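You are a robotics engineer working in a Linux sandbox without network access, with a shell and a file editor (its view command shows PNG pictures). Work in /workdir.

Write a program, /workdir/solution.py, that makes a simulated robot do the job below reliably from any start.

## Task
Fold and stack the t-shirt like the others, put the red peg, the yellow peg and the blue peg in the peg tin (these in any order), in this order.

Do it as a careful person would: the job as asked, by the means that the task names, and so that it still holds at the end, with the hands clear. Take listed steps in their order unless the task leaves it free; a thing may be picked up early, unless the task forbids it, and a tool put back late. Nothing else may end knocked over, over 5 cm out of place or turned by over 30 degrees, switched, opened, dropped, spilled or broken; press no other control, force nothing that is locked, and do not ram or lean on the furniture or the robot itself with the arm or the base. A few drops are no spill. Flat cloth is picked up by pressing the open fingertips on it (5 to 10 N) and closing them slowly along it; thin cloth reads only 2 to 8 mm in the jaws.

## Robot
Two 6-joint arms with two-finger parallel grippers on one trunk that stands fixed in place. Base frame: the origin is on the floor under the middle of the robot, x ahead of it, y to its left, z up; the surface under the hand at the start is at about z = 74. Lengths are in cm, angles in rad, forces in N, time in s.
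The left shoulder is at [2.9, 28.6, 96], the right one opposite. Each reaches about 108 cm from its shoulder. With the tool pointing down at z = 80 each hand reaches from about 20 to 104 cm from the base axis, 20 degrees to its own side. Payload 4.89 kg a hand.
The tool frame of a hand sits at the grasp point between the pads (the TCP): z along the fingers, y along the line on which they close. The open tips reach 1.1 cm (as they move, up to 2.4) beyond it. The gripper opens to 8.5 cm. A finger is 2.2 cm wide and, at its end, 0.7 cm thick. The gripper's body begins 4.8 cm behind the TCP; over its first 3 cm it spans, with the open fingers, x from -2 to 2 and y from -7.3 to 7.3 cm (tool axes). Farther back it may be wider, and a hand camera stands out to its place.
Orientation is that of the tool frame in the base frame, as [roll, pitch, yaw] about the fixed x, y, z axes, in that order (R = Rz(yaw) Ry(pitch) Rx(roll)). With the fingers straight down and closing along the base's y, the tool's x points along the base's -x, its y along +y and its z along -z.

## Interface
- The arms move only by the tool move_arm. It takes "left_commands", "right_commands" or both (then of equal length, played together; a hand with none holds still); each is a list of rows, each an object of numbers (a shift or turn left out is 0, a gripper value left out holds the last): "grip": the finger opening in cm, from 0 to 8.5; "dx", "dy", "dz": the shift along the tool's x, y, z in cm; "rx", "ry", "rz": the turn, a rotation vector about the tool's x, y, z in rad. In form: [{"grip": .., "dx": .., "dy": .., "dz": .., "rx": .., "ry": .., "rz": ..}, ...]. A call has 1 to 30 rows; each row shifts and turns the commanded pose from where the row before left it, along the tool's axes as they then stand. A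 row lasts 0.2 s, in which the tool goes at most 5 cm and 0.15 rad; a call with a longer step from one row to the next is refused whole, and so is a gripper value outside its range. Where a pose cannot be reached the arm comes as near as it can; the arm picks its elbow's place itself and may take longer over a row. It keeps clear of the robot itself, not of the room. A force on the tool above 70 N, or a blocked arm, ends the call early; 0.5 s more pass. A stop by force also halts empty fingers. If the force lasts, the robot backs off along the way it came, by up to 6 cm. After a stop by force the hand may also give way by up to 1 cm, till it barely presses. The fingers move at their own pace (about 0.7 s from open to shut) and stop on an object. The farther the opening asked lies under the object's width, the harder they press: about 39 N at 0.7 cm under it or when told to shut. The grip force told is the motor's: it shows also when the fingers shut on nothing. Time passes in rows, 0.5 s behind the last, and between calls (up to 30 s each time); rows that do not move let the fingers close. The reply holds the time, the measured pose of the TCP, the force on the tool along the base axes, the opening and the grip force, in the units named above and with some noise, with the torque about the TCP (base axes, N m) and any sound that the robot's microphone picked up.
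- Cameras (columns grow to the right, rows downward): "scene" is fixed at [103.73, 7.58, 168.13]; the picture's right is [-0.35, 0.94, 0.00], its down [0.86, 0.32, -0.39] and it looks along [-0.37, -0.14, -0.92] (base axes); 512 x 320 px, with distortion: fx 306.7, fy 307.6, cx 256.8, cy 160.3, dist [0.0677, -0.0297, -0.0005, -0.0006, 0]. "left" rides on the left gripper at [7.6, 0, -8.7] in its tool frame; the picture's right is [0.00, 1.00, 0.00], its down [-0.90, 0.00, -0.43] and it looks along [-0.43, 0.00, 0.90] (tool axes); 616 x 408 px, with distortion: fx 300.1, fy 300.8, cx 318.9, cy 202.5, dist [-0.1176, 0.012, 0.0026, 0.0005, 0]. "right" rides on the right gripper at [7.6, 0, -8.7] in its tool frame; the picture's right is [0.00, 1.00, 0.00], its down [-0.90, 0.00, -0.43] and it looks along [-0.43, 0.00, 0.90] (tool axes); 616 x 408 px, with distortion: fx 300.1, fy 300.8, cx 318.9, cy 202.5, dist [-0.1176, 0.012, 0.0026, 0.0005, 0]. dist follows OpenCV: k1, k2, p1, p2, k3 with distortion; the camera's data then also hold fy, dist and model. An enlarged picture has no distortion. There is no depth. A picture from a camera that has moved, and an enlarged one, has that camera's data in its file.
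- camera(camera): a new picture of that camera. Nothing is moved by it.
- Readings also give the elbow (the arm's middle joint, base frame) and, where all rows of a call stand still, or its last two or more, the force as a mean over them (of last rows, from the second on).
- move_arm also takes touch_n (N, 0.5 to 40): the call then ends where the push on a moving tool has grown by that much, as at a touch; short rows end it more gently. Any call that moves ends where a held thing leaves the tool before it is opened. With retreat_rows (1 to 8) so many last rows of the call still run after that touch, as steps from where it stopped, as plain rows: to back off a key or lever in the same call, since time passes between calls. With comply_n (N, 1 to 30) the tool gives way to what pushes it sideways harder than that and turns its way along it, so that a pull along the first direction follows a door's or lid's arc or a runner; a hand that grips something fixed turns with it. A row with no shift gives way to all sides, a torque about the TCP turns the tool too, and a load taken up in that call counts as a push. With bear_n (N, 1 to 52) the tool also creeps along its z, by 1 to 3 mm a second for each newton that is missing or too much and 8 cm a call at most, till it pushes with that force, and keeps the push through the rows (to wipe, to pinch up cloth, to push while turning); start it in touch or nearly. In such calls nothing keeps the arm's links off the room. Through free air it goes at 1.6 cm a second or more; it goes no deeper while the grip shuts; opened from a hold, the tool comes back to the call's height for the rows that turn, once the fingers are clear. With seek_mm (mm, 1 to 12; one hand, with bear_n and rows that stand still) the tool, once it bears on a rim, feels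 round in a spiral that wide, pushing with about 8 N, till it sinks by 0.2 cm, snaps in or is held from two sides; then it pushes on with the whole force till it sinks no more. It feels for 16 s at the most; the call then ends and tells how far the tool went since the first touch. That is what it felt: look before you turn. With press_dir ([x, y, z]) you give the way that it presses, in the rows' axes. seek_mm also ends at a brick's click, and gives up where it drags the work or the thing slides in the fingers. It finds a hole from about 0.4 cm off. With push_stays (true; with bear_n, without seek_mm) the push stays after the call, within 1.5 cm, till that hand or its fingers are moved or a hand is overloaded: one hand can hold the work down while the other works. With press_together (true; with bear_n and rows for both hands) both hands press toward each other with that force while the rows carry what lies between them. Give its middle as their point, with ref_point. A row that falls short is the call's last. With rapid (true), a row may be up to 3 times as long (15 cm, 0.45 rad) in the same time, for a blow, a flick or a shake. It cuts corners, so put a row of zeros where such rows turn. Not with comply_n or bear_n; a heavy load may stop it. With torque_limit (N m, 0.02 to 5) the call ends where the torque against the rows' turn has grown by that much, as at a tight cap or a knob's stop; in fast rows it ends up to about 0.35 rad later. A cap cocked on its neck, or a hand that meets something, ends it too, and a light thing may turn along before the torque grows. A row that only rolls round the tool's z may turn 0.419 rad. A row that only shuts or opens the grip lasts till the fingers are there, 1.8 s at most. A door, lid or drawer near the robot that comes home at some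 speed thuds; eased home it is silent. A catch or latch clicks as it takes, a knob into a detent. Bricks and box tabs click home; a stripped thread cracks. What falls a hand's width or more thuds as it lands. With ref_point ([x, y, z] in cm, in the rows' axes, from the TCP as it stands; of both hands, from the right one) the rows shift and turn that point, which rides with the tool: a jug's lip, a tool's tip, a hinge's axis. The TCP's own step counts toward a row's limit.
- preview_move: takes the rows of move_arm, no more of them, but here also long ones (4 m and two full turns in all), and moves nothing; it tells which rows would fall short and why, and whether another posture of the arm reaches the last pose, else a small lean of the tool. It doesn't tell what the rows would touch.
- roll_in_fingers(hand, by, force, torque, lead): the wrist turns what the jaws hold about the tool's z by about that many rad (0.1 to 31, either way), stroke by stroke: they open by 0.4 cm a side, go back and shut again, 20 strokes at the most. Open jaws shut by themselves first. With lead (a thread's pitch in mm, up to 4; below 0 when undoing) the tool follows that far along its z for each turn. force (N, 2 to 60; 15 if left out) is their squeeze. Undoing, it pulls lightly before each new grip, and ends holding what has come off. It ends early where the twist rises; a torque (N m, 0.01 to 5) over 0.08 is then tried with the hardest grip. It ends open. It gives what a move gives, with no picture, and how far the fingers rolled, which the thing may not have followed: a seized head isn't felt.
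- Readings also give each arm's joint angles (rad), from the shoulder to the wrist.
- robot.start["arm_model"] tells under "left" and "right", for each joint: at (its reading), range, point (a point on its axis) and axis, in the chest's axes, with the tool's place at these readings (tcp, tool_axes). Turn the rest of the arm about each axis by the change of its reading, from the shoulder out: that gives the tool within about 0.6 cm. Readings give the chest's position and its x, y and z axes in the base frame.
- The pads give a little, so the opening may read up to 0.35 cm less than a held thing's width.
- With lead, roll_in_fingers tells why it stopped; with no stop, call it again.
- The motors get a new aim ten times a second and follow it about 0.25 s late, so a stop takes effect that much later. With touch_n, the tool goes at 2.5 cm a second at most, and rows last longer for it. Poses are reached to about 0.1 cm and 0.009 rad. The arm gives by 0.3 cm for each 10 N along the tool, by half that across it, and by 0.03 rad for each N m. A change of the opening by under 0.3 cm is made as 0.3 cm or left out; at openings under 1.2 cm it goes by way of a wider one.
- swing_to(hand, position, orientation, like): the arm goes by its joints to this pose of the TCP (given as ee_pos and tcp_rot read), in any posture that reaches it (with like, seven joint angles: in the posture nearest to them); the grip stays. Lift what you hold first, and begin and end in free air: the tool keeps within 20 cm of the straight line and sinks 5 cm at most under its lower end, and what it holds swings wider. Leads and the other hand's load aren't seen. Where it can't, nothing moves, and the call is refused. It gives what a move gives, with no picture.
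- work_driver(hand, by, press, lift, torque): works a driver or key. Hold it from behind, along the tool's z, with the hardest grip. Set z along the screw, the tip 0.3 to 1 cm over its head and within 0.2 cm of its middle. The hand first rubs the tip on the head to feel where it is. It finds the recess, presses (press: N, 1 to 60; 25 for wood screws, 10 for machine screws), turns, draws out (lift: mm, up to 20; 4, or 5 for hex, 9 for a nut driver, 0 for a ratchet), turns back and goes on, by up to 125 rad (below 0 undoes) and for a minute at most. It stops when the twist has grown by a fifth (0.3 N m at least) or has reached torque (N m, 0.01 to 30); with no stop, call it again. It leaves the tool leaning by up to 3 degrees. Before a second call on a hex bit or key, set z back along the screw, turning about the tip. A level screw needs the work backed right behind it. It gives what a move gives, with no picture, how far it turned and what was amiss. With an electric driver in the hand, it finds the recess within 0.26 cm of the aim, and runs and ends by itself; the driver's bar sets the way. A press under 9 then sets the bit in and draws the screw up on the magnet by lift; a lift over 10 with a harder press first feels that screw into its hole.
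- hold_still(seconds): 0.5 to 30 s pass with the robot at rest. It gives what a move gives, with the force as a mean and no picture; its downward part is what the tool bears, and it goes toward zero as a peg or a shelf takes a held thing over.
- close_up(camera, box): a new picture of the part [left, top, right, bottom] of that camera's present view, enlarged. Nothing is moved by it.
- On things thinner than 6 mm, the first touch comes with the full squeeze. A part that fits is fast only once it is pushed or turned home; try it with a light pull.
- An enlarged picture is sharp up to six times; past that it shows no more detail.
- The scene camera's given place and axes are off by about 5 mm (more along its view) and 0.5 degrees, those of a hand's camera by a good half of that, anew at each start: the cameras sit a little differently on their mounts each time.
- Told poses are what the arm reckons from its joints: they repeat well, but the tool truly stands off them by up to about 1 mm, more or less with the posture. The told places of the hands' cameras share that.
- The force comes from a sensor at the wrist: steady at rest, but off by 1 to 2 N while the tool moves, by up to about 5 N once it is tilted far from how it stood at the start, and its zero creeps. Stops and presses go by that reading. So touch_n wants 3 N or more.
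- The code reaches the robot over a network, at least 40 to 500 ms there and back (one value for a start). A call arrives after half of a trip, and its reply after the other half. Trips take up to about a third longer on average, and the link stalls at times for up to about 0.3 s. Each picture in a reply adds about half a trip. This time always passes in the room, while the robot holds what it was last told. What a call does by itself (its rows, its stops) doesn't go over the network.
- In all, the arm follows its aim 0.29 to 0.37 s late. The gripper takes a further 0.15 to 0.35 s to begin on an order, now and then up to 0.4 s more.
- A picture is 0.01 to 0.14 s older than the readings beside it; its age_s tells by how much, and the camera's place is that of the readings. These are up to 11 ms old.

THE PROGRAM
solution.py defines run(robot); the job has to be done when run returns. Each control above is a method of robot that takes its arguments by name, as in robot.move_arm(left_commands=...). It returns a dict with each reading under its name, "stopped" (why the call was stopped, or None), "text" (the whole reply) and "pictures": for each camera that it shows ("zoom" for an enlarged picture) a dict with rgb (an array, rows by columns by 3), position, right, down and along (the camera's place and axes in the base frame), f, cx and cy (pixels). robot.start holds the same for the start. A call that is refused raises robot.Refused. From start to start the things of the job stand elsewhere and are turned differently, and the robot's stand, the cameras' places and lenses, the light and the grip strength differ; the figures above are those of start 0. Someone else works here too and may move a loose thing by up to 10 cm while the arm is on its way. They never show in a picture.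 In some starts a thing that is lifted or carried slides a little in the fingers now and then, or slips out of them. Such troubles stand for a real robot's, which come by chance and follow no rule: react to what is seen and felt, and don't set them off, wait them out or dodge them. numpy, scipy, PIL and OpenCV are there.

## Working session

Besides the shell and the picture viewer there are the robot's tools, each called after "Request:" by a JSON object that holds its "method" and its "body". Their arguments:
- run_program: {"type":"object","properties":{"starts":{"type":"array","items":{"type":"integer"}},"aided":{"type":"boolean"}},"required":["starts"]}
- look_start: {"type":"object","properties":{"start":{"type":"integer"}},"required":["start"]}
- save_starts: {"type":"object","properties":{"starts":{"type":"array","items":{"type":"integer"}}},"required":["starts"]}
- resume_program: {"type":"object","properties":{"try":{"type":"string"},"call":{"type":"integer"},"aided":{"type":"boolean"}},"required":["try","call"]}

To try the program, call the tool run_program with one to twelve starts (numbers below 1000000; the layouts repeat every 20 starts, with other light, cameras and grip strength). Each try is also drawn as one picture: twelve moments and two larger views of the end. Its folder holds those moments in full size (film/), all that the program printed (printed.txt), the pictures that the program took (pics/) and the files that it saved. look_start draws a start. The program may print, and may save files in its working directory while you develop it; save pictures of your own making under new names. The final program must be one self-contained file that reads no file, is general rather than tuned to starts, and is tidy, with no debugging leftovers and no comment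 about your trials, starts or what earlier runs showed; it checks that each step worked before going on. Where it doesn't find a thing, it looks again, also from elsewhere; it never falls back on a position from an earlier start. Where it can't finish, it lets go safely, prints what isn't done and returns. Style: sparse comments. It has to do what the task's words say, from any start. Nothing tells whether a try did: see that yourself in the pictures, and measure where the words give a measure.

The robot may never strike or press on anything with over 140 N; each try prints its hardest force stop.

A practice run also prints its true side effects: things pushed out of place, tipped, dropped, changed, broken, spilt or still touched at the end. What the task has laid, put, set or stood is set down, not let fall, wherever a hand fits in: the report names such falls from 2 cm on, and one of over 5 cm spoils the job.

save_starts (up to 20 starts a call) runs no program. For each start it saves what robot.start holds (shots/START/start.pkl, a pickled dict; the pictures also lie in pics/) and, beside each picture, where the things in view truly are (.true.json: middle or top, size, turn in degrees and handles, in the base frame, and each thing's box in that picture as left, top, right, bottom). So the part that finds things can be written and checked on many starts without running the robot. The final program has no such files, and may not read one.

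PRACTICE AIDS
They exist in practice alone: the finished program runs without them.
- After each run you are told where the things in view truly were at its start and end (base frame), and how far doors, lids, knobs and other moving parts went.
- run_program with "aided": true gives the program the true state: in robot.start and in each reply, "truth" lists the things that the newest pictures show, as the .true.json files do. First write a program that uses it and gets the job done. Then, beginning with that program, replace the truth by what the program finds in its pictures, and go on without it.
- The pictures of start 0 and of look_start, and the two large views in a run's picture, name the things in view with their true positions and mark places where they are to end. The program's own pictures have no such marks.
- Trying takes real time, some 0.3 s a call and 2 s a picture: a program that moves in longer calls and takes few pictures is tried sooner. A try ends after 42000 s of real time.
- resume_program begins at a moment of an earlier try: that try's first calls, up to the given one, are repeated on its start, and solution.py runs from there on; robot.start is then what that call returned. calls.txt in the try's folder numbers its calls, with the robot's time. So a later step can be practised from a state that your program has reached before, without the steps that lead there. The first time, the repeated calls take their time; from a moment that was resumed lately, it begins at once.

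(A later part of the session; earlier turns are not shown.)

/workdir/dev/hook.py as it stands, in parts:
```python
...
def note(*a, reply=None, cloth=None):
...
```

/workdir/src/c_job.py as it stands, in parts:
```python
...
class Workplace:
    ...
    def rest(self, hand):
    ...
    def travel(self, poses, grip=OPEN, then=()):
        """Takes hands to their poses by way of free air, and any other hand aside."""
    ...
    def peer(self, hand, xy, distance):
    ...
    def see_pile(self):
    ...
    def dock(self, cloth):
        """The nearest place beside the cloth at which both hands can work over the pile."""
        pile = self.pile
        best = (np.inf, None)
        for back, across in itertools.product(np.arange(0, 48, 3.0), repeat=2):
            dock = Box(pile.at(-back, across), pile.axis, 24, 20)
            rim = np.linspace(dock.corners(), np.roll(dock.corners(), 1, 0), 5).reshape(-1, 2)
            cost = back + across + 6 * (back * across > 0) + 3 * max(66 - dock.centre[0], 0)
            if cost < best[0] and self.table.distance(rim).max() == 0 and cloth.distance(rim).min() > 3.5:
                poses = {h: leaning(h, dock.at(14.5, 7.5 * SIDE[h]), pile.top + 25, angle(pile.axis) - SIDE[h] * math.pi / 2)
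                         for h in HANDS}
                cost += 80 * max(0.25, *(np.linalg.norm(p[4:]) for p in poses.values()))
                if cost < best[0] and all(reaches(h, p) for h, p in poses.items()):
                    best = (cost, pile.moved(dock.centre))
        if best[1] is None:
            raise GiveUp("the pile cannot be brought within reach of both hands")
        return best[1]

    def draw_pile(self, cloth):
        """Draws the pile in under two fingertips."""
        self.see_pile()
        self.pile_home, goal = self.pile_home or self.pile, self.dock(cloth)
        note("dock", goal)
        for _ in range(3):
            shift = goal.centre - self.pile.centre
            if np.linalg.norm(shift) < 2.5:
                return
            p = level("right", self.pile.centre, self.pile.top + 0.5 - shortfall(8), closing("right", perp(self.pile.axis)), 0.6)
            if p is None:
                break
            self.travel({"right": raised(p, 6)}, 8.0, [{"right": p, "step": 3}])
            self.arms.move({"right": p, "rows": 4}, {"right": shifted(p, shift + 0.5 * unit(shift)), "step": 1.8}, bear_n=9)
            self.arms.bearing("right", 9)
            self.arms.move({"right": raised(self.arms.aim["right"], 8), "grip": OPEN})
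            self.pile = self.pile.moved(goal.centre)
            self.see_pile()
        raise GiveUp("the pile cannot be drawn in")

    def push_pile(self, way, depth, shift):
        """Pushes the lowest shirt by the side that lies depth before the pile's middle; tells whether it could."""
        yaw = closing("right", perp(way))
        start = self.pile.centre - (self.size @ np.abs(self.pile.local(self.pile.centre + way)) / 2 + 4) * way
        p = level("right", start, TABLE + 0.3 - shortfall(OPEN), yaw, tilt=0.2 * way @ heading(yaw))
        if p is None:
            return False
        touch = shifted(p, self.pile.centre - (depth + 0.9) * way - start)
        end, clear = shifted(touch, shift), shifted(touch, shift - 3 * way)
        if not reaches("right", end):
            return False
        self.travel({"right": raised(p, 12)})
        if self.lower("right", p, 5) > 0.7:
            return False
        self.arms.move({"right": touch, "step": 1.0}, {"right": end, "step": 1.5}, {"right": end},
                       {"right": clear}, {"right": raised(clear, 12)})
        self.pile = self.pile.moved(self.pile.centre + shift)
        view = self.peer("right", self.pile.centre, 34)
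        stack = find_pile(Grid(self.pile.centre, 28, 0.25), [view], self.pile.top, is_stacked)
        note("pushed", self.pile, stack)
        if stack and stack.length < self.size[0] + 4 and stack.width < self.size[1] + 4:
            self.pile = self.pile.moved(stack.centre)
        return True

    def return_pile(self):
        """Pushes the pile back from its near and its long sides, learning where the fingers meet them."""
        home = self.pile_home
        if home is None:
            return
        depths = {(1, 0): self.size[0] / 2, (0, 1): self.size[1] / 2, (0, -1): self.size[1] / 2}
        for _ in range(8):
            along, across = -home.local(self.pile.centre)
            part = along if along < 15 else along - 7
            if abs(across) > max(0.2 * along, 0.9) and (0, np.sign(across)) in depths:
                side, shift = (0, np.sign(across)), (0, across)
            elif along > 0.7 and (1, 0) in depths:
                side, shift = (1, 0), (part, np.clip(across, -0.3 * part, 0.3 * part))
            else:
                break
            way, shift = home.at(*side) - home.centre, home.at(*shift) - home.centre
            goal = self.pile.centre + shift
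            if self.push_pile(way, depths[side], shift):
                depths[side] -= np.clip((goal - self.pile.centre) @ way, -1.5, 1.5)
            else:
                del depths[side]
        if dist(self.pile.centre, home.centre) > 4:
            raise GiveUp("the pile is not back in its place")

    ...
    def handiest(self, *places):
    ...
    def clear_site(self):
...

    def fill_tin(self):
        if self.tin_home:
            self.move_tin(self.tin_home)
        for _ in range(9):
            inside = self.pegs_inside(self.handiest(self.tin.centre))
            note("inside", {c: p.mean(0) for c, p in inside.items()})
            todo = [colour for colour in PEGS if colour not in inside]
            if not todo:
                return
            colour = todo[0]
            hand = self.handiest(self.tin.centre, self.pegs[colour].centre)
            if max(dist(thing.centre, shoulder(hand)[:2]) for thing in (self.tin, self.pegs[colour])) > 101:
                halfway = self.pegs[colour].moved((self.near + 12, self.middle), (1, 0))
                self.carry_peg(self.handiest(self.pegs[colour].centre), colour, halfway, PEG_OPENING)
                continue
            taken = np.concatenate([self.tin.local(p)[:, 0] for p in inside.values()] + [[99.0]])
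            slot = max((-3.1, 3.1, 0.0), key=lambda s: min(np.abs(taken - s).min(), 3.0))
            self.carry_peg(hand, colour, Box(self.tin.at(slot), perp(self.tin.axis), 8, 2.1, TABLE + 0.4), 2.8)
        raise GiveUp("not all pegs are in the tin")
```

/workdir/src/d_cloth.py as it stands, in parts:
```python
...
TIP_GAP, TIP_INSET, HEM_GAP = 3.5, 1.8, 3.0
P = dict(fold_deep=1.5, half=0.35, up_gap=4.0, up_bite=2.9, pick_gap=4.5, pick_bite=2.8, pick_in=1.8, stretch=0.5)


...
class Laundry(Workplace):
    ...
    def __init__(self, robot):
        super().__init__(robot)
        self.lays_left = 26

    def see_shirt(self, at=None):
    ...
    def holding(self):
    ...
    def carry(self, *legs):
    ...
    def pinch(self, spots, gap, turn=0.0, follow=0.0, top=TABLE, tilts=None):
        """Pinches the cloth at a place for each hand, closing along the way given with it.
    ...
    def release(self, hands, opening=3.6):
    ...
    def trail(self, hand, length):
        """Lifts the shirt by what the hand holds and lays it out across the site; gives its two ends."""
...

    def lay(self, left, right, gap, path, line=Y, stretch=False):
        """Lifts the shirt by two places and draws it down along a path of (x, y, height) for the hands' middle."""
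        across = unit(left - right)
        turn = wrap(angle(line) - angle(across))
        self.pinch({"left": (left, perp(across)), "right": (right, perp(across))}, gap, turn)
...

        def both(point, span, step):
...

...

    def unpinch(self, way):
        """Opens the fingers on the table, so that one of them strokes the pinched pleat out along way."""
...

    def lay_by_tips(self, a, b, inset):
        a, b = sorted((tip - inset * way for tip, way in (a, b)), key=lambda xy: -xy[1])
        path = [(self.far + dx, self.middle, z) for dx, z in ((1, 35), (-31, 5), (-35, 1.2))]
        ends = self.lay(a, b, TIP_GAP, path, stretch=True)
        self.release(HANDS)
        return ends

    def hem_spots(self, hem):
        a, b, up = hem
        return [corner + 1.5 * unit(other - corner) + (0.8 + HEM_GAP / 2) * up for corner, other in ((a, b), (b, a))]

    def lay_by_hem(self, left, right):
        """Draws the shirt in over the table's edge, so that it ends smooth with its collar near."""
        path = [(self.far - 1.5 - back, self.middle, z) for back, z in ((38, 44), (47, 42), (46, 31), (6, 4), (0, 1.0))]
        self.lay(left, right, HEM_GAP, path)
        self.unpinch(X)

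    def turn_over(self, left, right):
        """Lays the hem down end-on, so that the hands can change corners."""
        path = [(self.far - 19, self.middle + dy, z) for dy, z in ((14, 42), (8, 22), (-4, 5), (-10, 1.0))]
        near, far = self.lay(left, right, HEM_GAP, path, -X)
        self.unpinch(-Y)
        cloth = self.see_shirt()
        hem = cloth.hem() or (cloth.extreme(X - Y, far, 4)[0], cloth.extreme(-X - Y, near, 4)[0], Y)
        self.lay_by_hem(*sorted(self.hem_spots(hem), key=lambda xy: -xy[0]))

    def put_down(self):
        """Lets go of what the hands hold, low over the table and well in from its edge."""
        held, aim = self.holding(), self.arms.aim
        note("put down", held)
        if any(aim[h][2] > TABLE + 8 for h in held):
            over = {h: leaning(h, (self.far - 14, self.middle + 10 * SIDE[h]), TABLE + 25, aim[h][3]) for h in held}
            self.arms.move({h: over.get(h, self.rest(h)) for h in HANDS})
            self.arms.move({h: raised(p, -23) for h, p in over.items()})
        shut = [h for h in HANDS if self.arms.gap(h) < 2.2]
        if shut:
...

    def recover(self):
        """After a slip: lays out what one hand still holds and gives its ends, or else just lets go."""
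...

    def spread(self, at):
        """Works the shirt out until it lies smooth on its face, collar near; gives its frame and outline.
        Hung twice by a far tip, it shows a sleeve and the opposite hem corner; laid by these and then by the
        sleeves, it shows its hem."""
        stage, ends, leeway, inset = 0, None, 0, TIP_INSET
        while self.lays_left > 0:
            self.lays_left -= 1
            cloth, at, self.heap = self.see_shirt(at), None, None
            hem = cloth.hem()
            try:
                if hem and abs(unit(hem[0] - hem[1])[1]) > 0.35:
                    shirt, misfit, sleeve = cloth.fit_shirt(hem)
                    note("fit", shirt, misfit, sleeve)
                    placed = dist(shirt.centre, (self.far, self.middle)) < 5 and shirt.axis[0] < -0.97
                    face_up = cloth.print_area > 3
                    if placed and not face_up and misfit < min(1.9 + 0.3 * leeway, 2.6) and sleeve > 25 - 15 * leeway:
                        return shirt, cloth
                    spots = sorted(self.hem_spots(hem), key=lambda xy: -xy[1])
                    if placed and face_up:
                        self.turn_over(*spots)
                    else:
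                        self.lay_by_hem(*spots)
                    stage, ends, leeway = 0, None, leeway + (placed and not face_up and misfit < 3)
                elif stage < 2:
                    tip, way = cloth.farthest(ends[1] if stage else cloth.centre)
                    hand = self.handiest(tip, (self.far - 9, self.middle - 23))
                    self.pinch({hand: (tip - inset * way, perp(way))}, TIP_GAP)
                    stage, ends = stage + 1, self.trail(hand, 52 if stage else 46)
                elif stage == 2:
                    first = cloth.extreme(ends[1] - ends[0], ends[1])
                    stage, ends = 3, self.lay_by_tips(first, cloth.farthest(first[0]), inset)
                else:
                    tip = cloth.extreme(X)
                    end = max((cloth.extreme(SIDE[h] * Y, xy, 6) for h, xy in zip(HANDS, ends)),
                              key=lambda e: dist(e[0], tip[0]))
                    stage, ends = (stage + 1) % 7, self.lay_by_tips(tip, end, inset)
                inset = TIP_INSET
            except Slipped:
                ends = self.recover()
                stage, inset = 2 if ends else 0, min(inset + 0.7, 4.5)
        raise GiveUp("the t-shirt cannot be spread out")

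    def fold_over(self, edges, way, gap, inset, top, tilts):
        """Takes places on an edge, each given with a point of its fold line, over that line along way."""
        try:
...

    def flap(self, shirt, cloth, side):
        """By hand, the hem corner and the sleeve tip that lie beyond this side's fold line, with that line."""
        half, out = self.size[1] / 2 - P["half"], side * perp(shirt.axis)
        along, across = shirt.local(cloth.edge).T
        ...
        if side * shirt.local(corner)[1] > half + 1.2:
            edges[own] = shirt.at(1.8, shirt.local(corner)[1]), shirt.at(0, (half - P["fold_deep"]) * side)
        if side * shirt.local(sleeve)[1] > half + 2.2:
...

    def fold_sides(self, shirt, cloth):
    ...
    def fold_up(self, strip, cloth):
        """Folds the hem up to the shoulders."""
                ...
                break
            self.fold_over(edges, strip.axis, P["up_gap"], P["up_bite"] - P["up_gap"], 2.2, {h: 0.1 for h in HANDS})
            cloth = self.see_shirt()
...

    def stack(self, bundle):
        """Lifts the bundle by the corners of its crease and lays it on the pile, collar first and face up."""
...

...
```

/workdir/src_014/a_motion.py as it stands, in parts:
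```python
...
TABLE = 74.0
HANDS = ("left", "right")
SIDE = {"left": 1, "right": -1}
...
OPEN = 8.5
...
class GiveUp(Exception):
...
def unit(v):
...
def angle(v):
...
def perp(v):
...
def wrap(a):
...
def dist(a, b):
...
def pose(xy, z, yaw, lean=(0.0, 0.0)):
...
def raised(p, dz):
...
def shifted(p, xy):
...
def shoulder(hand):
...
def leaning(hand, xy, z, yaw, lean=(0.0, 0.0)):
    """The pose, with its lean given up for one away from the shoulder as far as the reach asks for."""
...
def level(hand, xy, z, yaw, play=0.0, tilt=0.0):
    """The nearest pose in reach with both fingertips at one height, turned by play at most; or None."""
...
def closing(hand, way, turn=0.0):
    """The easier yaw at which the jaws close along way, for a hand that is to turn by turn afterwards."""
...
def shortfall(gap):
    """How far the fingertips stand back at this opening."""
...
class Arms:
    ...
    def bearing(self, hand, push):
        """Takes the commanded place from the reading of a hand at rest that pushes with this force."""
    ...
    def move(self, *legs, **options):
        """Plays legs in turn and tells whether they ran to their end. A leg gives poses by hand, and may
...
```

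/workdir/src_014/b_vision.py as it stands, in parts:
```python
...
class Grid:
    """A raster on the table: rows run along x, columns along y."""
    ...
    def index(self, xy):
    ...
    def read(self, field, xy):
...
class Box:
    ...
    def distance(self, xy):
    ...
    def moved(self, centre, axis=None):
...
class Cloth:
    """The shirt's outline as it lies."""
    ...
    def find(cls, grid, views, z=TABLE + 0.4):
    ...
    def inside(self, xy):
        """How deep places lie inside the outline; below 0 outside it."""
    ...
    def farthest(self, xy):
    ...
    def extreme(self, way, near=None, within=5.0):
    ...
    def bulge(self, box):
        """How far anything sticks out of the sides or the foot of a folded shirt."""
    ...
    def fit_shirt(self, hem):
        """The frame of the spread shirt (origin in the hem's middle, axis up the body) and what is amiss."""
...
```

View /workdir/v/a.png

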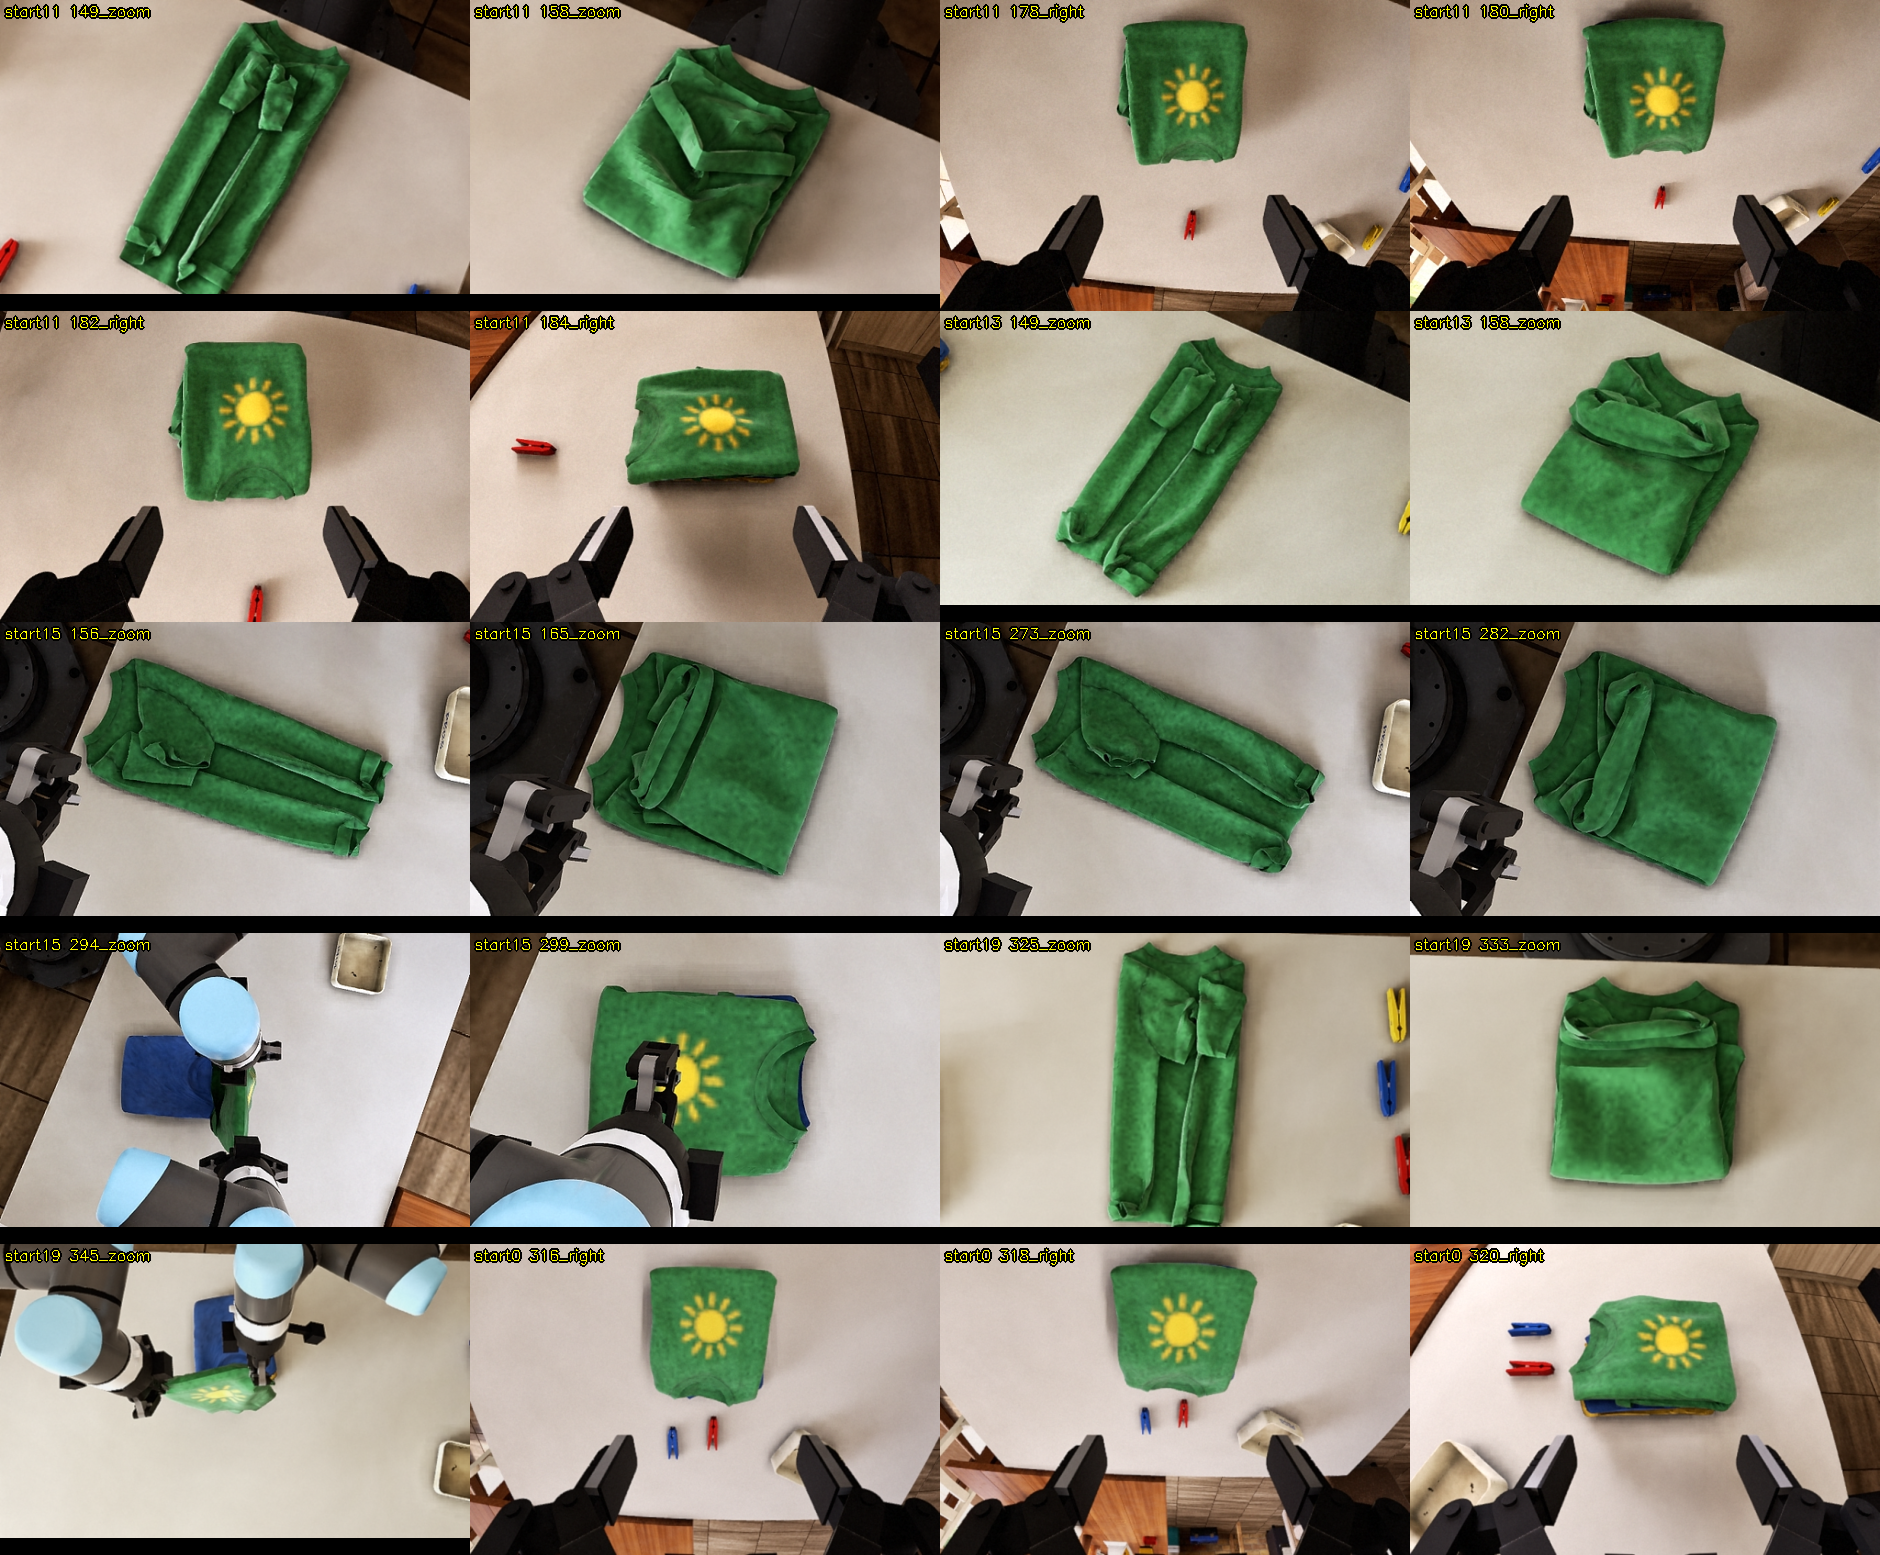

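```bash
cd /workdir && cp -r src src_015 && python3 - <<'E'
import re
p='src/d_cloth.py'; s=open(p).read()
def rep(a,b):
    global s
    assert s.count(a)==1,(s.count(a),a)
    s=s.replace(a,b)
def cut(a,b,new):
    global s
    i=s.index(a); j=s.index(b,i); s=s[:i]+new+s[j:]
rep('P = dict(fold_deep=1.5, half=0.35, up_gap=4.0, up_bite=2.9, pick_gap=4.5, pick_bite=2.8, pick_in=1.8, stretch=0.5)\n','P = dict(bite=2.8, thin=0.42)\n')
rep('self.lays_left = 26','self.lays_left = 36')
rep('half, out = self.size[1] / 2 - P["half"], side','half, out = self.size[1] / 2 - 0.35, side')
rep('(half - P["fold_deep"]) * side','(half - 1.5) * side')
rep('P["up_gap"], P["up_bite"] - P["up_gap"], 2.2','4.0, -1.1, 2.2')
cut('    def lay(self','    def unpinch','''    def trail_by_tip(self, hand, tip, inset, length):
        xy, way = tip
        self.pinch({hand: (xy - inset * way, perp(way))}, TIP_GAP)
        return self.trail(hand, length)

    def lay(self, left, right, gap, path, stretch=False):
        """Lifts the shirt by two places and draws it down along a path of (x, height) for the hands."""
        across = unit(left - right)
        turn = wrap(math.pi / 2 - angle(across))
        self.pinch({"left": (left, perp(across)), "right": (right, perp(across))}, gap, turn)
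        span = dist(*(self.arms.aim[h][:2] for h in HANDS))
        yaws = {h: self.arms.aim[h][3] + turn for h in HANDS}
        yaws = {h: y + wrap(math.pi - 2 * y) / 2 for h, y in yaws.items()}

        def both(point, span, step):
            x, height = point
            return {**{h: leaning(h, (x, self.middle + SIDE[h] * span / 2), TABLE + height, yaws[h]) for h in HANDS},
                    "step": step}

        up = {h: leaning(h, p[:2], TABLE + 0.55 * path[0][1], p[3]) for h, p in self.arms.aim.items()}
        self.carry({**up, "step": 6}, both(path[0], span, 6), {**both(path[0], span, 4.5), "rows": 2})
        if stretch and span < 45:
            free = self.arms.move(both(path[0], 47, 0.5), touch_n=3.5)
            if len(self.holding()) < 2:
                raise Slipped
            span = max(dist(*(self.arms.aim[h][:2] for h in HANDS)) - (0 if free else 1.5), span)
            note("span", span, free)
        self.carry(*(both(point, span, 4.2) for point in path[0 if stretch else 1:]))
        return [np.array([path[-1][0], self.middle + SIDE[h] * span / 2]) for h in HANDS]

''')
cut('    def unpinch','    def recover','''    def lay_by_tips(self, a, b, inset):
        a, b = sorted((tip - inset * way for tip, way in (a, b)), key=lambda xy: -xy[1])
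        path = [(self.far - back, height) for back, height in ((-1, 35), (31, 5), (35, 1.2))]
        ends = self.lay(a, b, TIP_GAP, path, stretch=True)
        self.release(HANDS)
        return ends

    def lay_by_hem(self, hem):
        """Draws the shirt in over the table's edge, so that it ends smooth with its collar near."""
        a, b, up = hem
        spots = [corner + 1.5 * unit(other - corner) + (0.8 + HEM_GAP / 2) * up for corner, other in ((a, b), (b, a))]
        path = [(self.far - 1.5 - back, height) for back, height in ((38, 44), (47, 42), (46, 31), (6, 4), (0, 1.0))]
        self.lay(*sorted(spots, key=lambda xy: -xy[1]), HEM_GAP, path)
        # The jaws open on the table, so that the far finger strokes the pinched pleat out.
        low = {h: raised(self.arms.aim[h], -0.6) for h in HANDS}
        wide = {h: shifted(p, HEM_GAP / 2 * X) for h, p in low.items()}
        self.arms.move({**low, "rows": 3}, {**wide, "grip": HEM_GAP + 0.3}, wide, bear_n=4)
        for h in HANDS:
            self.arms.bearing(h, 4)
        self.arms.move({h: raised(self.arms.aim[h], 12) for h in HANDS})

    def put_down(self):
        """Lets go of what the hands hold, low over the table and away from its edge and the pile."""
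        held, aim = self.holding(), self.arms.aim
        note("put down", held)
        if any(aim[h][2] > TABLE + 8 for h in held):
            spots = {h: (self.far - 18, self.middle + (9 if len(held) == 1 else 9 * SIDE[h])) for h in held}
            self.arms.move({h: leaning(h, spots[h], max(aim[h][2], TABLE + 25), aim[h][3]) if h in held else self.rest(h)
                            for h in HANDS})
            self.arms.move({h: leaning(h, spots[h], TABLE + 2, aim[h][3]) for h in held})
        shut = [h for h in HANDS if self.arms.gap(h) < 2.2]
        if shut:
            self.release(shut)

''')
cut('    def spread','    def fold_over','''    def spread(self, at):
        """Works the shirt out until it lies smooth on its face, collar near; gives its frame and outline.
        Hung twice by a far tip, it shows a sleeve and the opposite hem corner; laid by these and then by the
        sleeves, it shows its hem. It comes out on its other face if a sleeve is taken to the other side."""
        stage, ends, leeway, inset = 0, None, 0, TIP_INSET
        while self.lays_left > 0:
            self.lays_left -= 1
            cloth, at, self.heap = self.see_shirt(at), None, None
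            hem = cloth.hem()
            try:
                if hem and abs(unit(hem[0] - hem[1])[1]) > 0.35:
                    shirt, misfit, sleeve = cloth.fit_shirt(hem)
                    note("fit", shirt, misfit, sleeve)
                    placed = dist(shirt.centre, (self.far, self.middle)) < 5 and shirt.axis[0] < -0.97
                    if placed and (cloth.print_area > 3 or misfit < 3 and P.pop("flip", 0)):
                        stage, ends = 2, self.trail_by_tip("right", cloth.farthest(shirt.at(8, -15)), inset, 52)
                    elif placed and misfit < min(1.9 + 0.3 * leeway, 2.6) and sleeve > 25 - 15 * leeway:
                        return shirt, cloth
                    else:
                        self.lay_by_hem(hem)
                        stage, ends, leeway = 0, None, leeway + (placed and misfit < 3)
                elif stage < 2:
                    tip = cloth.farthest(ends[1] if stage else cloth.centre)
                    hand = self.handiest(tip[0], (self.far - 9, self.middle - 23))
                    stage, ends = stage + 1, self.trail_by_tip(hand, tip, inset, 52 if stage else 46)
                elif stage == 2:
                    first = cloth.extreme(ends[1] - ends[0], ends[1])
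                    stage, ends = 3, self.lay_by_tips(first, cloth.farthest(first[0]), inset)
                else:
                    tip = cloth.extreme(X)
                    end = max((cloth.extreme(SIDE[h] * Y, xy, 6) for h, xy in zip(HANDS, ends)),
                              key=lambda e: dist(e[0], tip[0]))
                    stage, ends = (stage + 1) % 7, self.lay_by_tips(tip, end, inset)
                inset = TIP_INSET
            except Slipped:
                ends = self.recover()
                stage, inset = 2 if ends else 0, min(inset + 0.7, 4.5)
        raise GiveUp("the t-shirt cannot be spread out")

''')
cut('    def stack','def run','''    def take_crease(self, bundle, turn):
        """Pinches the corners of the crease, deep enough for its inner layers; tells how deep."""
        span = min(bundle.width, self.size[1]) - 3.6
        bite = P["bite"] + np.clip(bundle.length - self.size[0] + 0.7, 0, 1.5)
        for attempt in range(4):
            gap = bite + 1.7
            spots = {h: (bundle.at(bite - gap / 2 - bundle.length / 2, -SIDE[h] * span / 2), bundle.axis) for h in HANDS}
            try:
                self.pinch(spots, gap, turn, 1.0)
            except Slipped:
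                bundle = self.see_shirt().box(bundle.axis)
                continue
            note("crease", bite, *(self.arms.gap(h) for h in HANDS))
            if attempt or min(self.arms.gap(h) for h in HANDS) > P["thin"]:
                return bite
            self.release(HANDS, 2.6)
            bite += 1.0
        raise Slipped

    def stack(self, bundle):
        """Lifts the bundle by its crease and lays it on the pile, collar first and face up."""
        turn = wrap(angle(self.pile.axis) - angle(-bundle.axis))
        bite = self.take_crease(bundle, turn)
        base, length = dict(self.arms.aim), max(bundle.length, self.size[0] - 0.5)
        span, hang = dist(*(p[:2] for p in base.values())) + 0.5, length - bite + 2.8
        path = [{h: leaning(h, self.pile.at(bite - 1.2 - length / 2 + along, SIDE[h] * span / 2), self.pile.top + height,
                            base[h][3] + turn, lean * self.pile.axis) for h in HANDS}
                for along, height, lean in ((hang + 1.5, hang + 2, 0.0), (hang + 0.5, hang - 2, 0.0),
                                            (6, 5.5, 0.56), (0, 2.3, 0.8))]
        self.carry({**{h: raised(p, 4) for h, p in base.items()}, "step": 2.5},
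                   {**{h: pose(p[:2] + 0.6 * hang * bundle.axis, path[0][h][2], p[3]) for h, p in base.items()}, "step": 4},
                   {**path[0], "step": 3.5}, {**path[0], "rows": 3})
        note("peek")
        self.carry(*({**p, "step": 3} for p in path[1:]))
        self.release(HANDS, 2.6)

    def untidiness(self):
        """The worst fault of the shirt on the pile, as a share of what still counts as neat."""
        view = self.peer("right", self.pile.centre, 34)
        cloth = Cloth.find(Grid(self.pile.centre, 28, 0.2), [view], self.pile.top + 1)
        if cloth is None or cloth.print_area < 12:
            return np.inf
        box, local = cloth.box(self.pile.axis), self.pile.local(cloth.points)
        edges = np.abs([local.max(0) - self.size / 2, local.min(0) + self.size / 2])
        note("stacked", local.min(0), local.max(0), box, cloth.bulge(box), cloth.area / box.length / box.width, cloth.print_area, box.local(cloth.print.mean(0)), cloth=cloth)
        note("peek", self.pile.centre, 22)
        return max(edges.max() / 2.5, np.abs(self.size - (box.length, box.width)).max() / 2.5, cloth.bulge(box) / 1.5,
                   abs(box.local(cloth.print.mean(0))[1]) / 2.2) + P.pop("redo", 0)

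    def free_pile(self):
        """Takes the shirt off and away from the pile, and draws the pile back to its place."""
        for attempt in range(5):
            cloth = self.see_shirt((self.pile.centre + (self.far - 22, self.middle)) / 2)
            beside = self.pile.distance(cloth.points)
            if beside.min() > 2.5:
                self.see_pile()
                self.draw_pile(self.pile_home)
                return
            over = (self.size / 2 - np.abs(self.pile.local(cloth.points))).min(1)
            i = np.argmax(np.minimum(np.minimum(cloth.inside(cloth.points), 3 + attempt), np.maximum(over, beside) - 1.5)
                          - 0.01 * cloth.points[:, 0])
            try:
                self.pinch({"right": (cloth.points[i], X)}, 5.0, top=self.pile.top + 0.5 if over[i] > 0 else TABLE)
                p = self.arms.aim["right"]
                self.carry({"right": leaning("right", p[:2], TABLE + 46, p[3])})
            except Slipped:
                pass
            self.put_down()
        raise GiveUp("the t-shirt cannot be taken off the pile")

    def do_shirt(self):
        self.clear_site()
        at = self.heap.centre
        for attempt, allowed in enumerate((0.85, 0.97, 1.0)):
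            try:
                bundle = self.fold_up(*self.fold_sides(*self.spread(at)))
                self.dock_pile(bundle)
                self.stack(bundle)
                fault = self.untidiness()
                note("untidiness", fault)
                last = attempt == 2 or self.lays_left < 8
                if fault < (1.0 if last else allowed):
                    return
                if last:
                    break
            except (Slipped, Untidy):
                note("failed")
                self.put_down()
            if self.pile_home:
                self.free_pile()
            at = None
        raise GiveUp("the t-shirt is not folded and stacked neatly")


''')
open(p,'w').write(s)

p='src/c_job.py'; s=open(p).read()
rep('''        pile = self.pile
        best = (np.inf, None)''','''        pile = self.pile_home or self.pile
        best = (np.inf, None)''')
cut('    def draw_pile','    def push_pile','''    def dock_pile(self, cloth):
        self.see_pile()
        self.pile_home = self.pile_home or self.pile
        self.draw_pile(self.dock(cloth))

    def draw_pile(self, goal):
        """Slides the bare pile along under two fingertips."""
        note("draw to", goal)
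        for _ in range(3):
            shift = goal.centre - self.pile.centre
            if np.linalg.norm(shift) < 2.5:
                return
            farther = max(self.pile.centre, goal.centre, key=lambda xy: dist(xy, shoulder("right")[:2]))
            p = level("right", farther, self.pile.top + 0.5 - shortfall(8), closing("right", perp(self.pile.axis)), 0.6)
            if p is None:
                break
            p = shifted(p, self.pile.centre - farther)
            self.travel({"right": raised(p, 6)}, 8.0, [{"right": p, "step": 3}])
            self.arms.move({"right": p, "rows": 4}, {"right": shifted(p, shift + 0.5 * unit(shift)), "step": 1.8}, bear_n=9)
            self.arms.bearing("right", 9)
            self.arms.move({"right": raised(self.arms.aim["right"], 8), "grip": OPEN})
            self.pile = self.pile.moved(goal.centre)
            self.see_pile()
        raise GiveUp("the pile cannot be moved")

''')
rep('''        """Pushes the pile back from its near and its long sides, learning where the fingers meet them."""''','''        """Pushes the pile back by its sides, learning where the fingers meet them."""''')
rep('''{(1, 0): self.size[0] / 2, (0, 1): self.size[1] / 2, (0, -1): self.size[1] / 2}''','''{side: self.size @ np.abs(side) / 2 for side in ((1, 0), (-1, 0), (0, 1), (0, -1))}''')
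rep('''            elif along > 0.7 and (1, 0) in depths:
                side, shift = (1, 0), (part, np.clip(across, -0.3 * part, 0.3 * part))''','''            elif not -2.5 < along < 0.7 and (np.sign(along), 0) in depths:
                side, shift = (np.sign(along), 0), (part, np.clip(across, -0.3 * abs(part), 0.3 * abs(part)))''')
rep('''    def fill_tin(self):
''','''    def fill_tin(self):
        self.pile.top += 4    # the shirt on it
''')
open(p,'w').write(s)
E
cat > dev/cfg.py <<'E'
VARIANTS={1:dict(redo=1),
 13:dict(faults=[["stack",1,0.6,["left"]]]),
 15:dict(faults=[["stack",1,0.75,["left","right"]]]),
 3:dict(flip=1),9:dict(flip=1,bite=3.6),
 2:dict(thin=5),6:dict(thin=5),8:dict(bite=3.6),16:dict(bite=3.6)}
STOP=(1300,13000)
EXTRA=''
E
python3 dev/build.py && cat dev/mock.py && python3 dev/mock.py 4 11 | grep -v missed | tail -20
```

```text
import sys,pickle,json,copy,os,math,numpy as np,cv2
sys.path.insert(0,'/workdir/dev')
from kin import ik,fk,IDX
from scipy.spatial.transform import Rotation as Rot
X0=[38,39.5,38.5,49.5,39,43.5,39,39.5,39.5,39.5,34.5,40,49,39,38.5,44.5,39.5,39.5,49.5,44.5]
YL=[34,49,50,43,45,40.5,45,55.5,55.5,35,28.5,34,35,48,34.5,35,54.5,35,44.5,39]
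PILE={0:(70,-59),1:(85.7,-49),2:(84.6,-39),3:(95.5,-50),6:(66.5,-40.5),9:(76,-65),10:(73,-61),11:(66,-54),12:(81.5,-62),13:(74,-48),14:(74,-53),16:(74,-30)}
PILE.update({5:(86,-48),8:(77.5,-38.2),18:(93,-51)}); PA={0:6,1:-20,2:27,3:14,5:28,6:-9,8:35,9:3,10:6,11:6,13:-10,14:-18,16:4,18:-24}
H=np.array([(0,0),(0,15),(22.8,15),(21.2,18),(29.2,24.1),(36.7,13.9),(40,6),(41,5.2),(39.3,2.5),(39,0)]); SH=np.vstack([H,H[::-1]*[1,-1]])
def R2(a): return np.array([[math.cos(a),-math.sin(a)],[math.sin(a),math.cos(a)]])
def rect(l,w): return np.array([[l,w],[l,-w],[-l,-w],[-l,w]])/2
class Refused(Exception): pass
def segd(a,b,c,d):
    t=np.linspace(0,1,12)[:,None]; return np.linalg.norm((a+(b-a)*t)[:,None]-(c+(d-c)*t)[None],axis=2).min()
class Mock:
    Refused=Refused
    def __init__(s,n):
        s.k=n; s.start=pickle.load(open(f'/workdir/shots/{n}/start.pkl','rb'))
        T={t['name']:t for t in json.load(open(f'/workdir/shots/{n}/pics/000_scene.true.json'))['things']}
        s.obj={c:[np.array(T[c+' peg']['centre'][:2]),math.radians(T[c+' peg']['yaw'])] for c in('red','yellow','blue')}
        s.obj['tin']=[np.array(T['tin']['top'][:2]),math.radians(T['tin']['yaw'])]
        c=np.array(T['green t-shirt']['centre'][:2]); s.cloth=np.array([[1.4,12.8],[-10.7,1.8],[-5,-8.5],[8.8,-4.8],[7,6]])+c; s.sun=None; s.cz=76
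        s.pile=np.array(PILE.get(n,(c[0],c[1]-28))); s.pa=math.radians(PA.get(n,0)); s.stage=0; s.redo=False; s.held={}; s.awake=0
        s.p={h:np.array(s.start[h+'_ee_pos']) for h in('left','right')}
        s.R={h:Rot.from_euler('xyz',s.start[h+'_tcp_rot']).as_matrix() for h in s.p}
        s.q={h:ik(h,s.p[h],s.R[h])[0] for h in s.p}; s.g={h:8.5 for h in s.p}; s.t=0; s.n=0
    def rep(s):
        s.n+=1
        d={'clock':s.t,'stopped':None,'text':''}
        for h in s.p:
            d[h+'_ee_pos']=list(s.p[h]); d[h+'_tcp_rot']=list(Rot.from_matrix(s.R[h]).as_euler('xyz')); d[h+'_finger_gap']=s.g[h]; d[h+'_ft_force']=[0,0,0]
        return d
    def tip(s,h): return (s.p[h]+2.4*s.R[h][:,2])[:2]
    def yaw(s,h): return math.atan2(s.R[h][1,1],s.R[h][0,1])
    def grip(s,h,g):
        if g>0:
            s.g[h]=g
            if s.held.pop(h,(0,))[0]=='cloth' and not s.held: s.next(h)
            return
        s.g[h]=0
        for k,(c,a) in sorted(s.obj.items(),key=lambda o:np.linalg.norm(o[1][0]-s.tip(h))):
            if np.linalg.norm(c-s.tip(h))<(7 if k=='tin' else 1.2): s.held[h]=(k,R2(-s.yaw(h))@(c-s.tip(h)),a-s.yaw(h)); s.g[h]=2.0 if k!='tin' else .1; return
        if cv2.pointPolygonTest(s.cloth.astype(np.float32),tuple(map(float,s.tip(h))),True)>-.5: s.held[h]=('cloth',); s.g[h]=.24
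        else: print('missed',h,s.tip(h))
    def next(s,h):
        s.redo=s.redo or s.stage==11; s.stage=s.stage%11+1; s.cz=74.4; L,Rr=s.tip('left'),s.tip('right'); m=(L+Rr)/2; s.sun=None
        def put(P,o,a): return np.array(P)@R2(a).T+o
        if s.stage<3: s.cloth=put([[2,0],[-10,5],[-28,8],[-45,0],[-30,-7],[-10,-4]],s.tip(h),2.0 if h=='right' else -2.0); s.awake=s.awake or s.t-10
        elif s.stage==3: s.cloth=put([[-1,24],[-1,-24],[14,-14],[28,2],[25,10],[16,11]],m,0)
        elif s.stage==4: s.cloth=put([[-1,23],[-1,-23],[7,-19],[6,-15],[28,-15],[28,15],[6,15],[7,19]],m,0)
        elif s.stage==5 and s.k%2==0: s.stage=7; s.o=m+[2,0]; s.cloth=put(SH,s.o,math.pi)
        elif s.stage==5: s.cloth=put(SH,m+[2,0],math.pi); s.sun=m+[-26,0]
        elif s.stage==6: s.cloth=put(np.c_[np.minimum(SH[:,0],27),SH[:,1]],m+[0,-2],math.pi/2)
        elif s.stage==7: s.o=m+[2,0]; s.cloth=put(SH,s.o,math.pi)
        elif s.stage==8: s.cloth=put(np.c_[SH[:,0],np.minimum(SH[:,1],9)],s.o,math.pi)
        elif s.stage==9: s.cloth=put(np.c_[SH[:,0],SH[:,1].clip(-9,9)],s.o,math.pi)
        elif s.stage==10: s.cloth=put(np.c_[SH[:,0].clip(19.3,99),SH[:,1].clip(-9,9)],s.o,math.pi)
        else: s.cloth=rect(21.5,18 if s.k%3 or s.redo else 22)@R2(s.pa).T+s.pile; s.cz=79.5; s.awake=s.t-s.awake; s.sun=s.pile
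    def move_arm(s,**k):
        m=3 if k.get('rapid') else 1; assert not(m==3 and 'bear_n' in k)
        rows={h:k.get(h+'_commands') for h in s.p if k.get(h+'_commands')}; n=len(next(iter(rows.values()))); assert n<=30 and all(len(r)==n for r in rows.values())
        worst={h:(0,0) for h in rows}; near=99; t0=s.tip('right')
        for i in range(n):
            for h in rows:
                r=rows[h][i]
                d=np.array([r.get(a,0) for a in('dx','dy','dz')]); w=np.array([r.get(a,0) for a in('rx','ry','rz')])
                assert np.linalg.norm(d)<=5*m and np.linalg.norm(w)<=.15*m,(d,w)
                s.p[h]=s.p[h]+s.R[h]@d; s.R[h]=s.R[h]@Rot.from_rotvec(w).as_matrix()
                q,e=ik(h,s.p[h],s.R[h],s.q[h]); worst[h]=np.maximum(worst[h],(e,np.abs(q-s.q[h]).max())); s.q[h]=q
                o=s.held.get(h)
                if s.stage==11 and h=='right' and s.p[h][2]<76.5 and s.g[h]>8:
                    l=R2(-s.pa)@(s.tip(h)-s.pile); d=np.array([12.3,10.3])-np.abs(l)
                    if d.min()>0: j=np.argmin(d); v=R2(s.pa)[:,j]*-np.sign(l[j])*d[j]; s.pile=s.pile+v; s.cloth=s.cloth+v; s.sun=s.pile
                if o and o[0]!='cloth': s.obj[o[0]]=[s.tip(h)+R2(s.yaw(h))@o[1],o[2]+s.yaw(h)]
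            for h in rows:
                if 'grip' in rows[h][i]: s.grip(h,rows[h][i]['grip'])
            A,B=[np.vstack([fk(h,s.q[h])[3][2:],s.p[h]-8*s.R[h][:,2]]) for h in s.p]
            near=min(near,min(segd(A[a],A[a+1],B[b],B[b+1]) for a in range(4) for b in range(4)))
        for h in rows:
            if worst[h][0]>.2 or worst[h][1]>.6 or abs(np.sin(s.q[h][4]))<.3 or s.q[h][2]>2.5: print('call',s.n+1,'stage',s.stage,h,'err %.1f dq %.2f'%tuple(worst[h]),s.p[h],np.round(s.q[h],2))
        if near<13.5: print('call',s.n+1,'stage',s.stage,'arms %.0f apart'%near)
        s.t+=.2*n+.9
        if k.get('bear_n')==9: s.pile=s.pile+s.tip('right')-t0
        d=s.rep()
        if k.get('touch_n')==4 and s.g['right']==0: s.p['right'][2]=80.6; d=s.rep(); d['stopped']='touch'
        return d
    def close_up(s,camera,box): s.rep(); return {}
    def hold_still(s,seconds): return s.rep()
    def camera(s,camera):
        s.t+=.3; s.rep(); d={}; p=dict(s.start['pictures'][camera])
        if camera!='scene':
            R=s.R[camera]; p['position']=s.p[camera]+R@[7.6,0,-8.7]; p['right']=R@[0,1,0]; p['down']=R@[-.903,0,-.43]; p['along']=R@[-.43,0,.903]; p['dist']=[0]*5
            im=np.full_like(p['rgb'],(70,50,30))
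            def poly(P,z,col):
                q=(np.c_[P,np.full(len(P),z)]-p['position'])@np.array([p['right'],p['down'],p['along']]).T
                q[:,2]=np.maximum(q[:,2],3); cv2.fillPoly(im,[np.round(16*(q[:,:2]/q[:,2:]*p['f']+[p['cx'],p['cy']])).astype(np.int32)],col,cv2.LINE_AA,4)
            for i in range(8):
                for j in range(12): poly(rect(10.2,10.2)+[X0[s.k]+5+10*i,YL[s.k]-5-10*j],74,(205,200,195))
            poly(np.array([[-10.7,8.7],[8.5,8.7],[10.7,4],[10.7,-4],[8.5,-8.7],[-10.7,-8.7]])@R2(s.pa).T+s.pile,78,(40,70,160))
            for c in np.random.RandomState(0).uniform(-7,7,(40,2)): poly(rect(.6,.6)+.8*c+s.pile,78.2,(25,45,110))
            c,a=s.obj['tin']; poly(rect(13,11)@R2(a).T+c,78.5,(215,210,200)); poly(rect(12.2,10.2)@R2(a).T+c,78.5,(150,138,110))
            for k,col in(('red',(170,20,20)),('yellow',(210,175,30)),('blue',(20,60,170))): poly(rect(8,2.1)@R2(s.obj[k][1]).T+s.obj[k][0],75,col)
            poly(s.cloth,s.cz,(40,120,55))
            if s.sun is not None: poly(rect(4.5,4.5)+s.sun,s.cz,(220,200,50))
            p['rgb']=im
        d['pictures']={camera:p}; return d
if __name__=='__main__':
    os.makedirs('/tmp/mock',exist_ok=True); os.chdir('/tmp/mock'); sys.path.insert(0,'/workdir'); import solution
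    for n in sys.argv[1:]:
        open('log.txt','w'); m=Mock(int(n)); m.P=solution.P; P0=dict(m.P); p0=m.pile; solution.run(m); m.P.clear(); m.P.update(P0); print('start',n,'t %.0f cloth %.0f stage %d'%(m.t,m.awake,m.stage),'pile',m.pile-p0,*[l.strip()[:34] for l in open('log.txt') if l.startswith(('park','dock'))])
call 150 stage 11 right err 0.0 dq 0.25 [ 56.1 -29.5  82.4] [-0.   0.6  2.5  3.9  1.6 -1.6]
call 251 stage 1 right err 0.0 dq 0.26 [ 56.1 -32.7  82.4] [-0.1  0.6  2.5  3.9  1.5 -1.4]
call 343 stage 1 right err 0.0 dq 0.26 [ 56.1 -32.7  82.4] [-0.1  0.6  2.5  3.9  1.5 -1.4]
Not done: the t-shirt is not folded and stacked neatly
Not done: the pile is not back in its place
start 4 t 785 cloth 308 stage 2 pile [-15.2  21.4] dock shift [-15.  18.] park tin [96. 17.] 1.99 park peg red left [69. 33.] 4.95 park peg yellow left [84. 32.] 4.0 park peg blue left [54. 33.] 4.43
call 121 stage 6 left err 0.0 dq 0.30 [31.2 55.9 77.1] [-0.5  0.3  2.6  2.7  2.1 -1.3]
call 122 stage 6 left err 0.0 dq 0.00 [31.2 55.9 77.1] [-0.5  0.3  2.6  2.7  2.1 -1.3]
call 165 stage 9 right err 0.0 dq 0.34 [17.1 -7.5 76.9] [0.9 0.2 2.5 2.8 1.6 0.1]
call 166 stage 9 right err 0.0 dq 0.00 [17.1 -7.5 76.9] [0.9 0.2 2.5 2.8 1.6 0.1]
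Not done: the t-shirt cannot be found
start 11 t 372 cloth 89 stage 10 pile [0 0] dock shift [-0. 24.] park tin [97. 15.] 1.99 park peg red right [ 92. -24.] 4.0 park peg yellow left [88. 29.] 2.5 park peg blue left [73. 30.] 1.95
```

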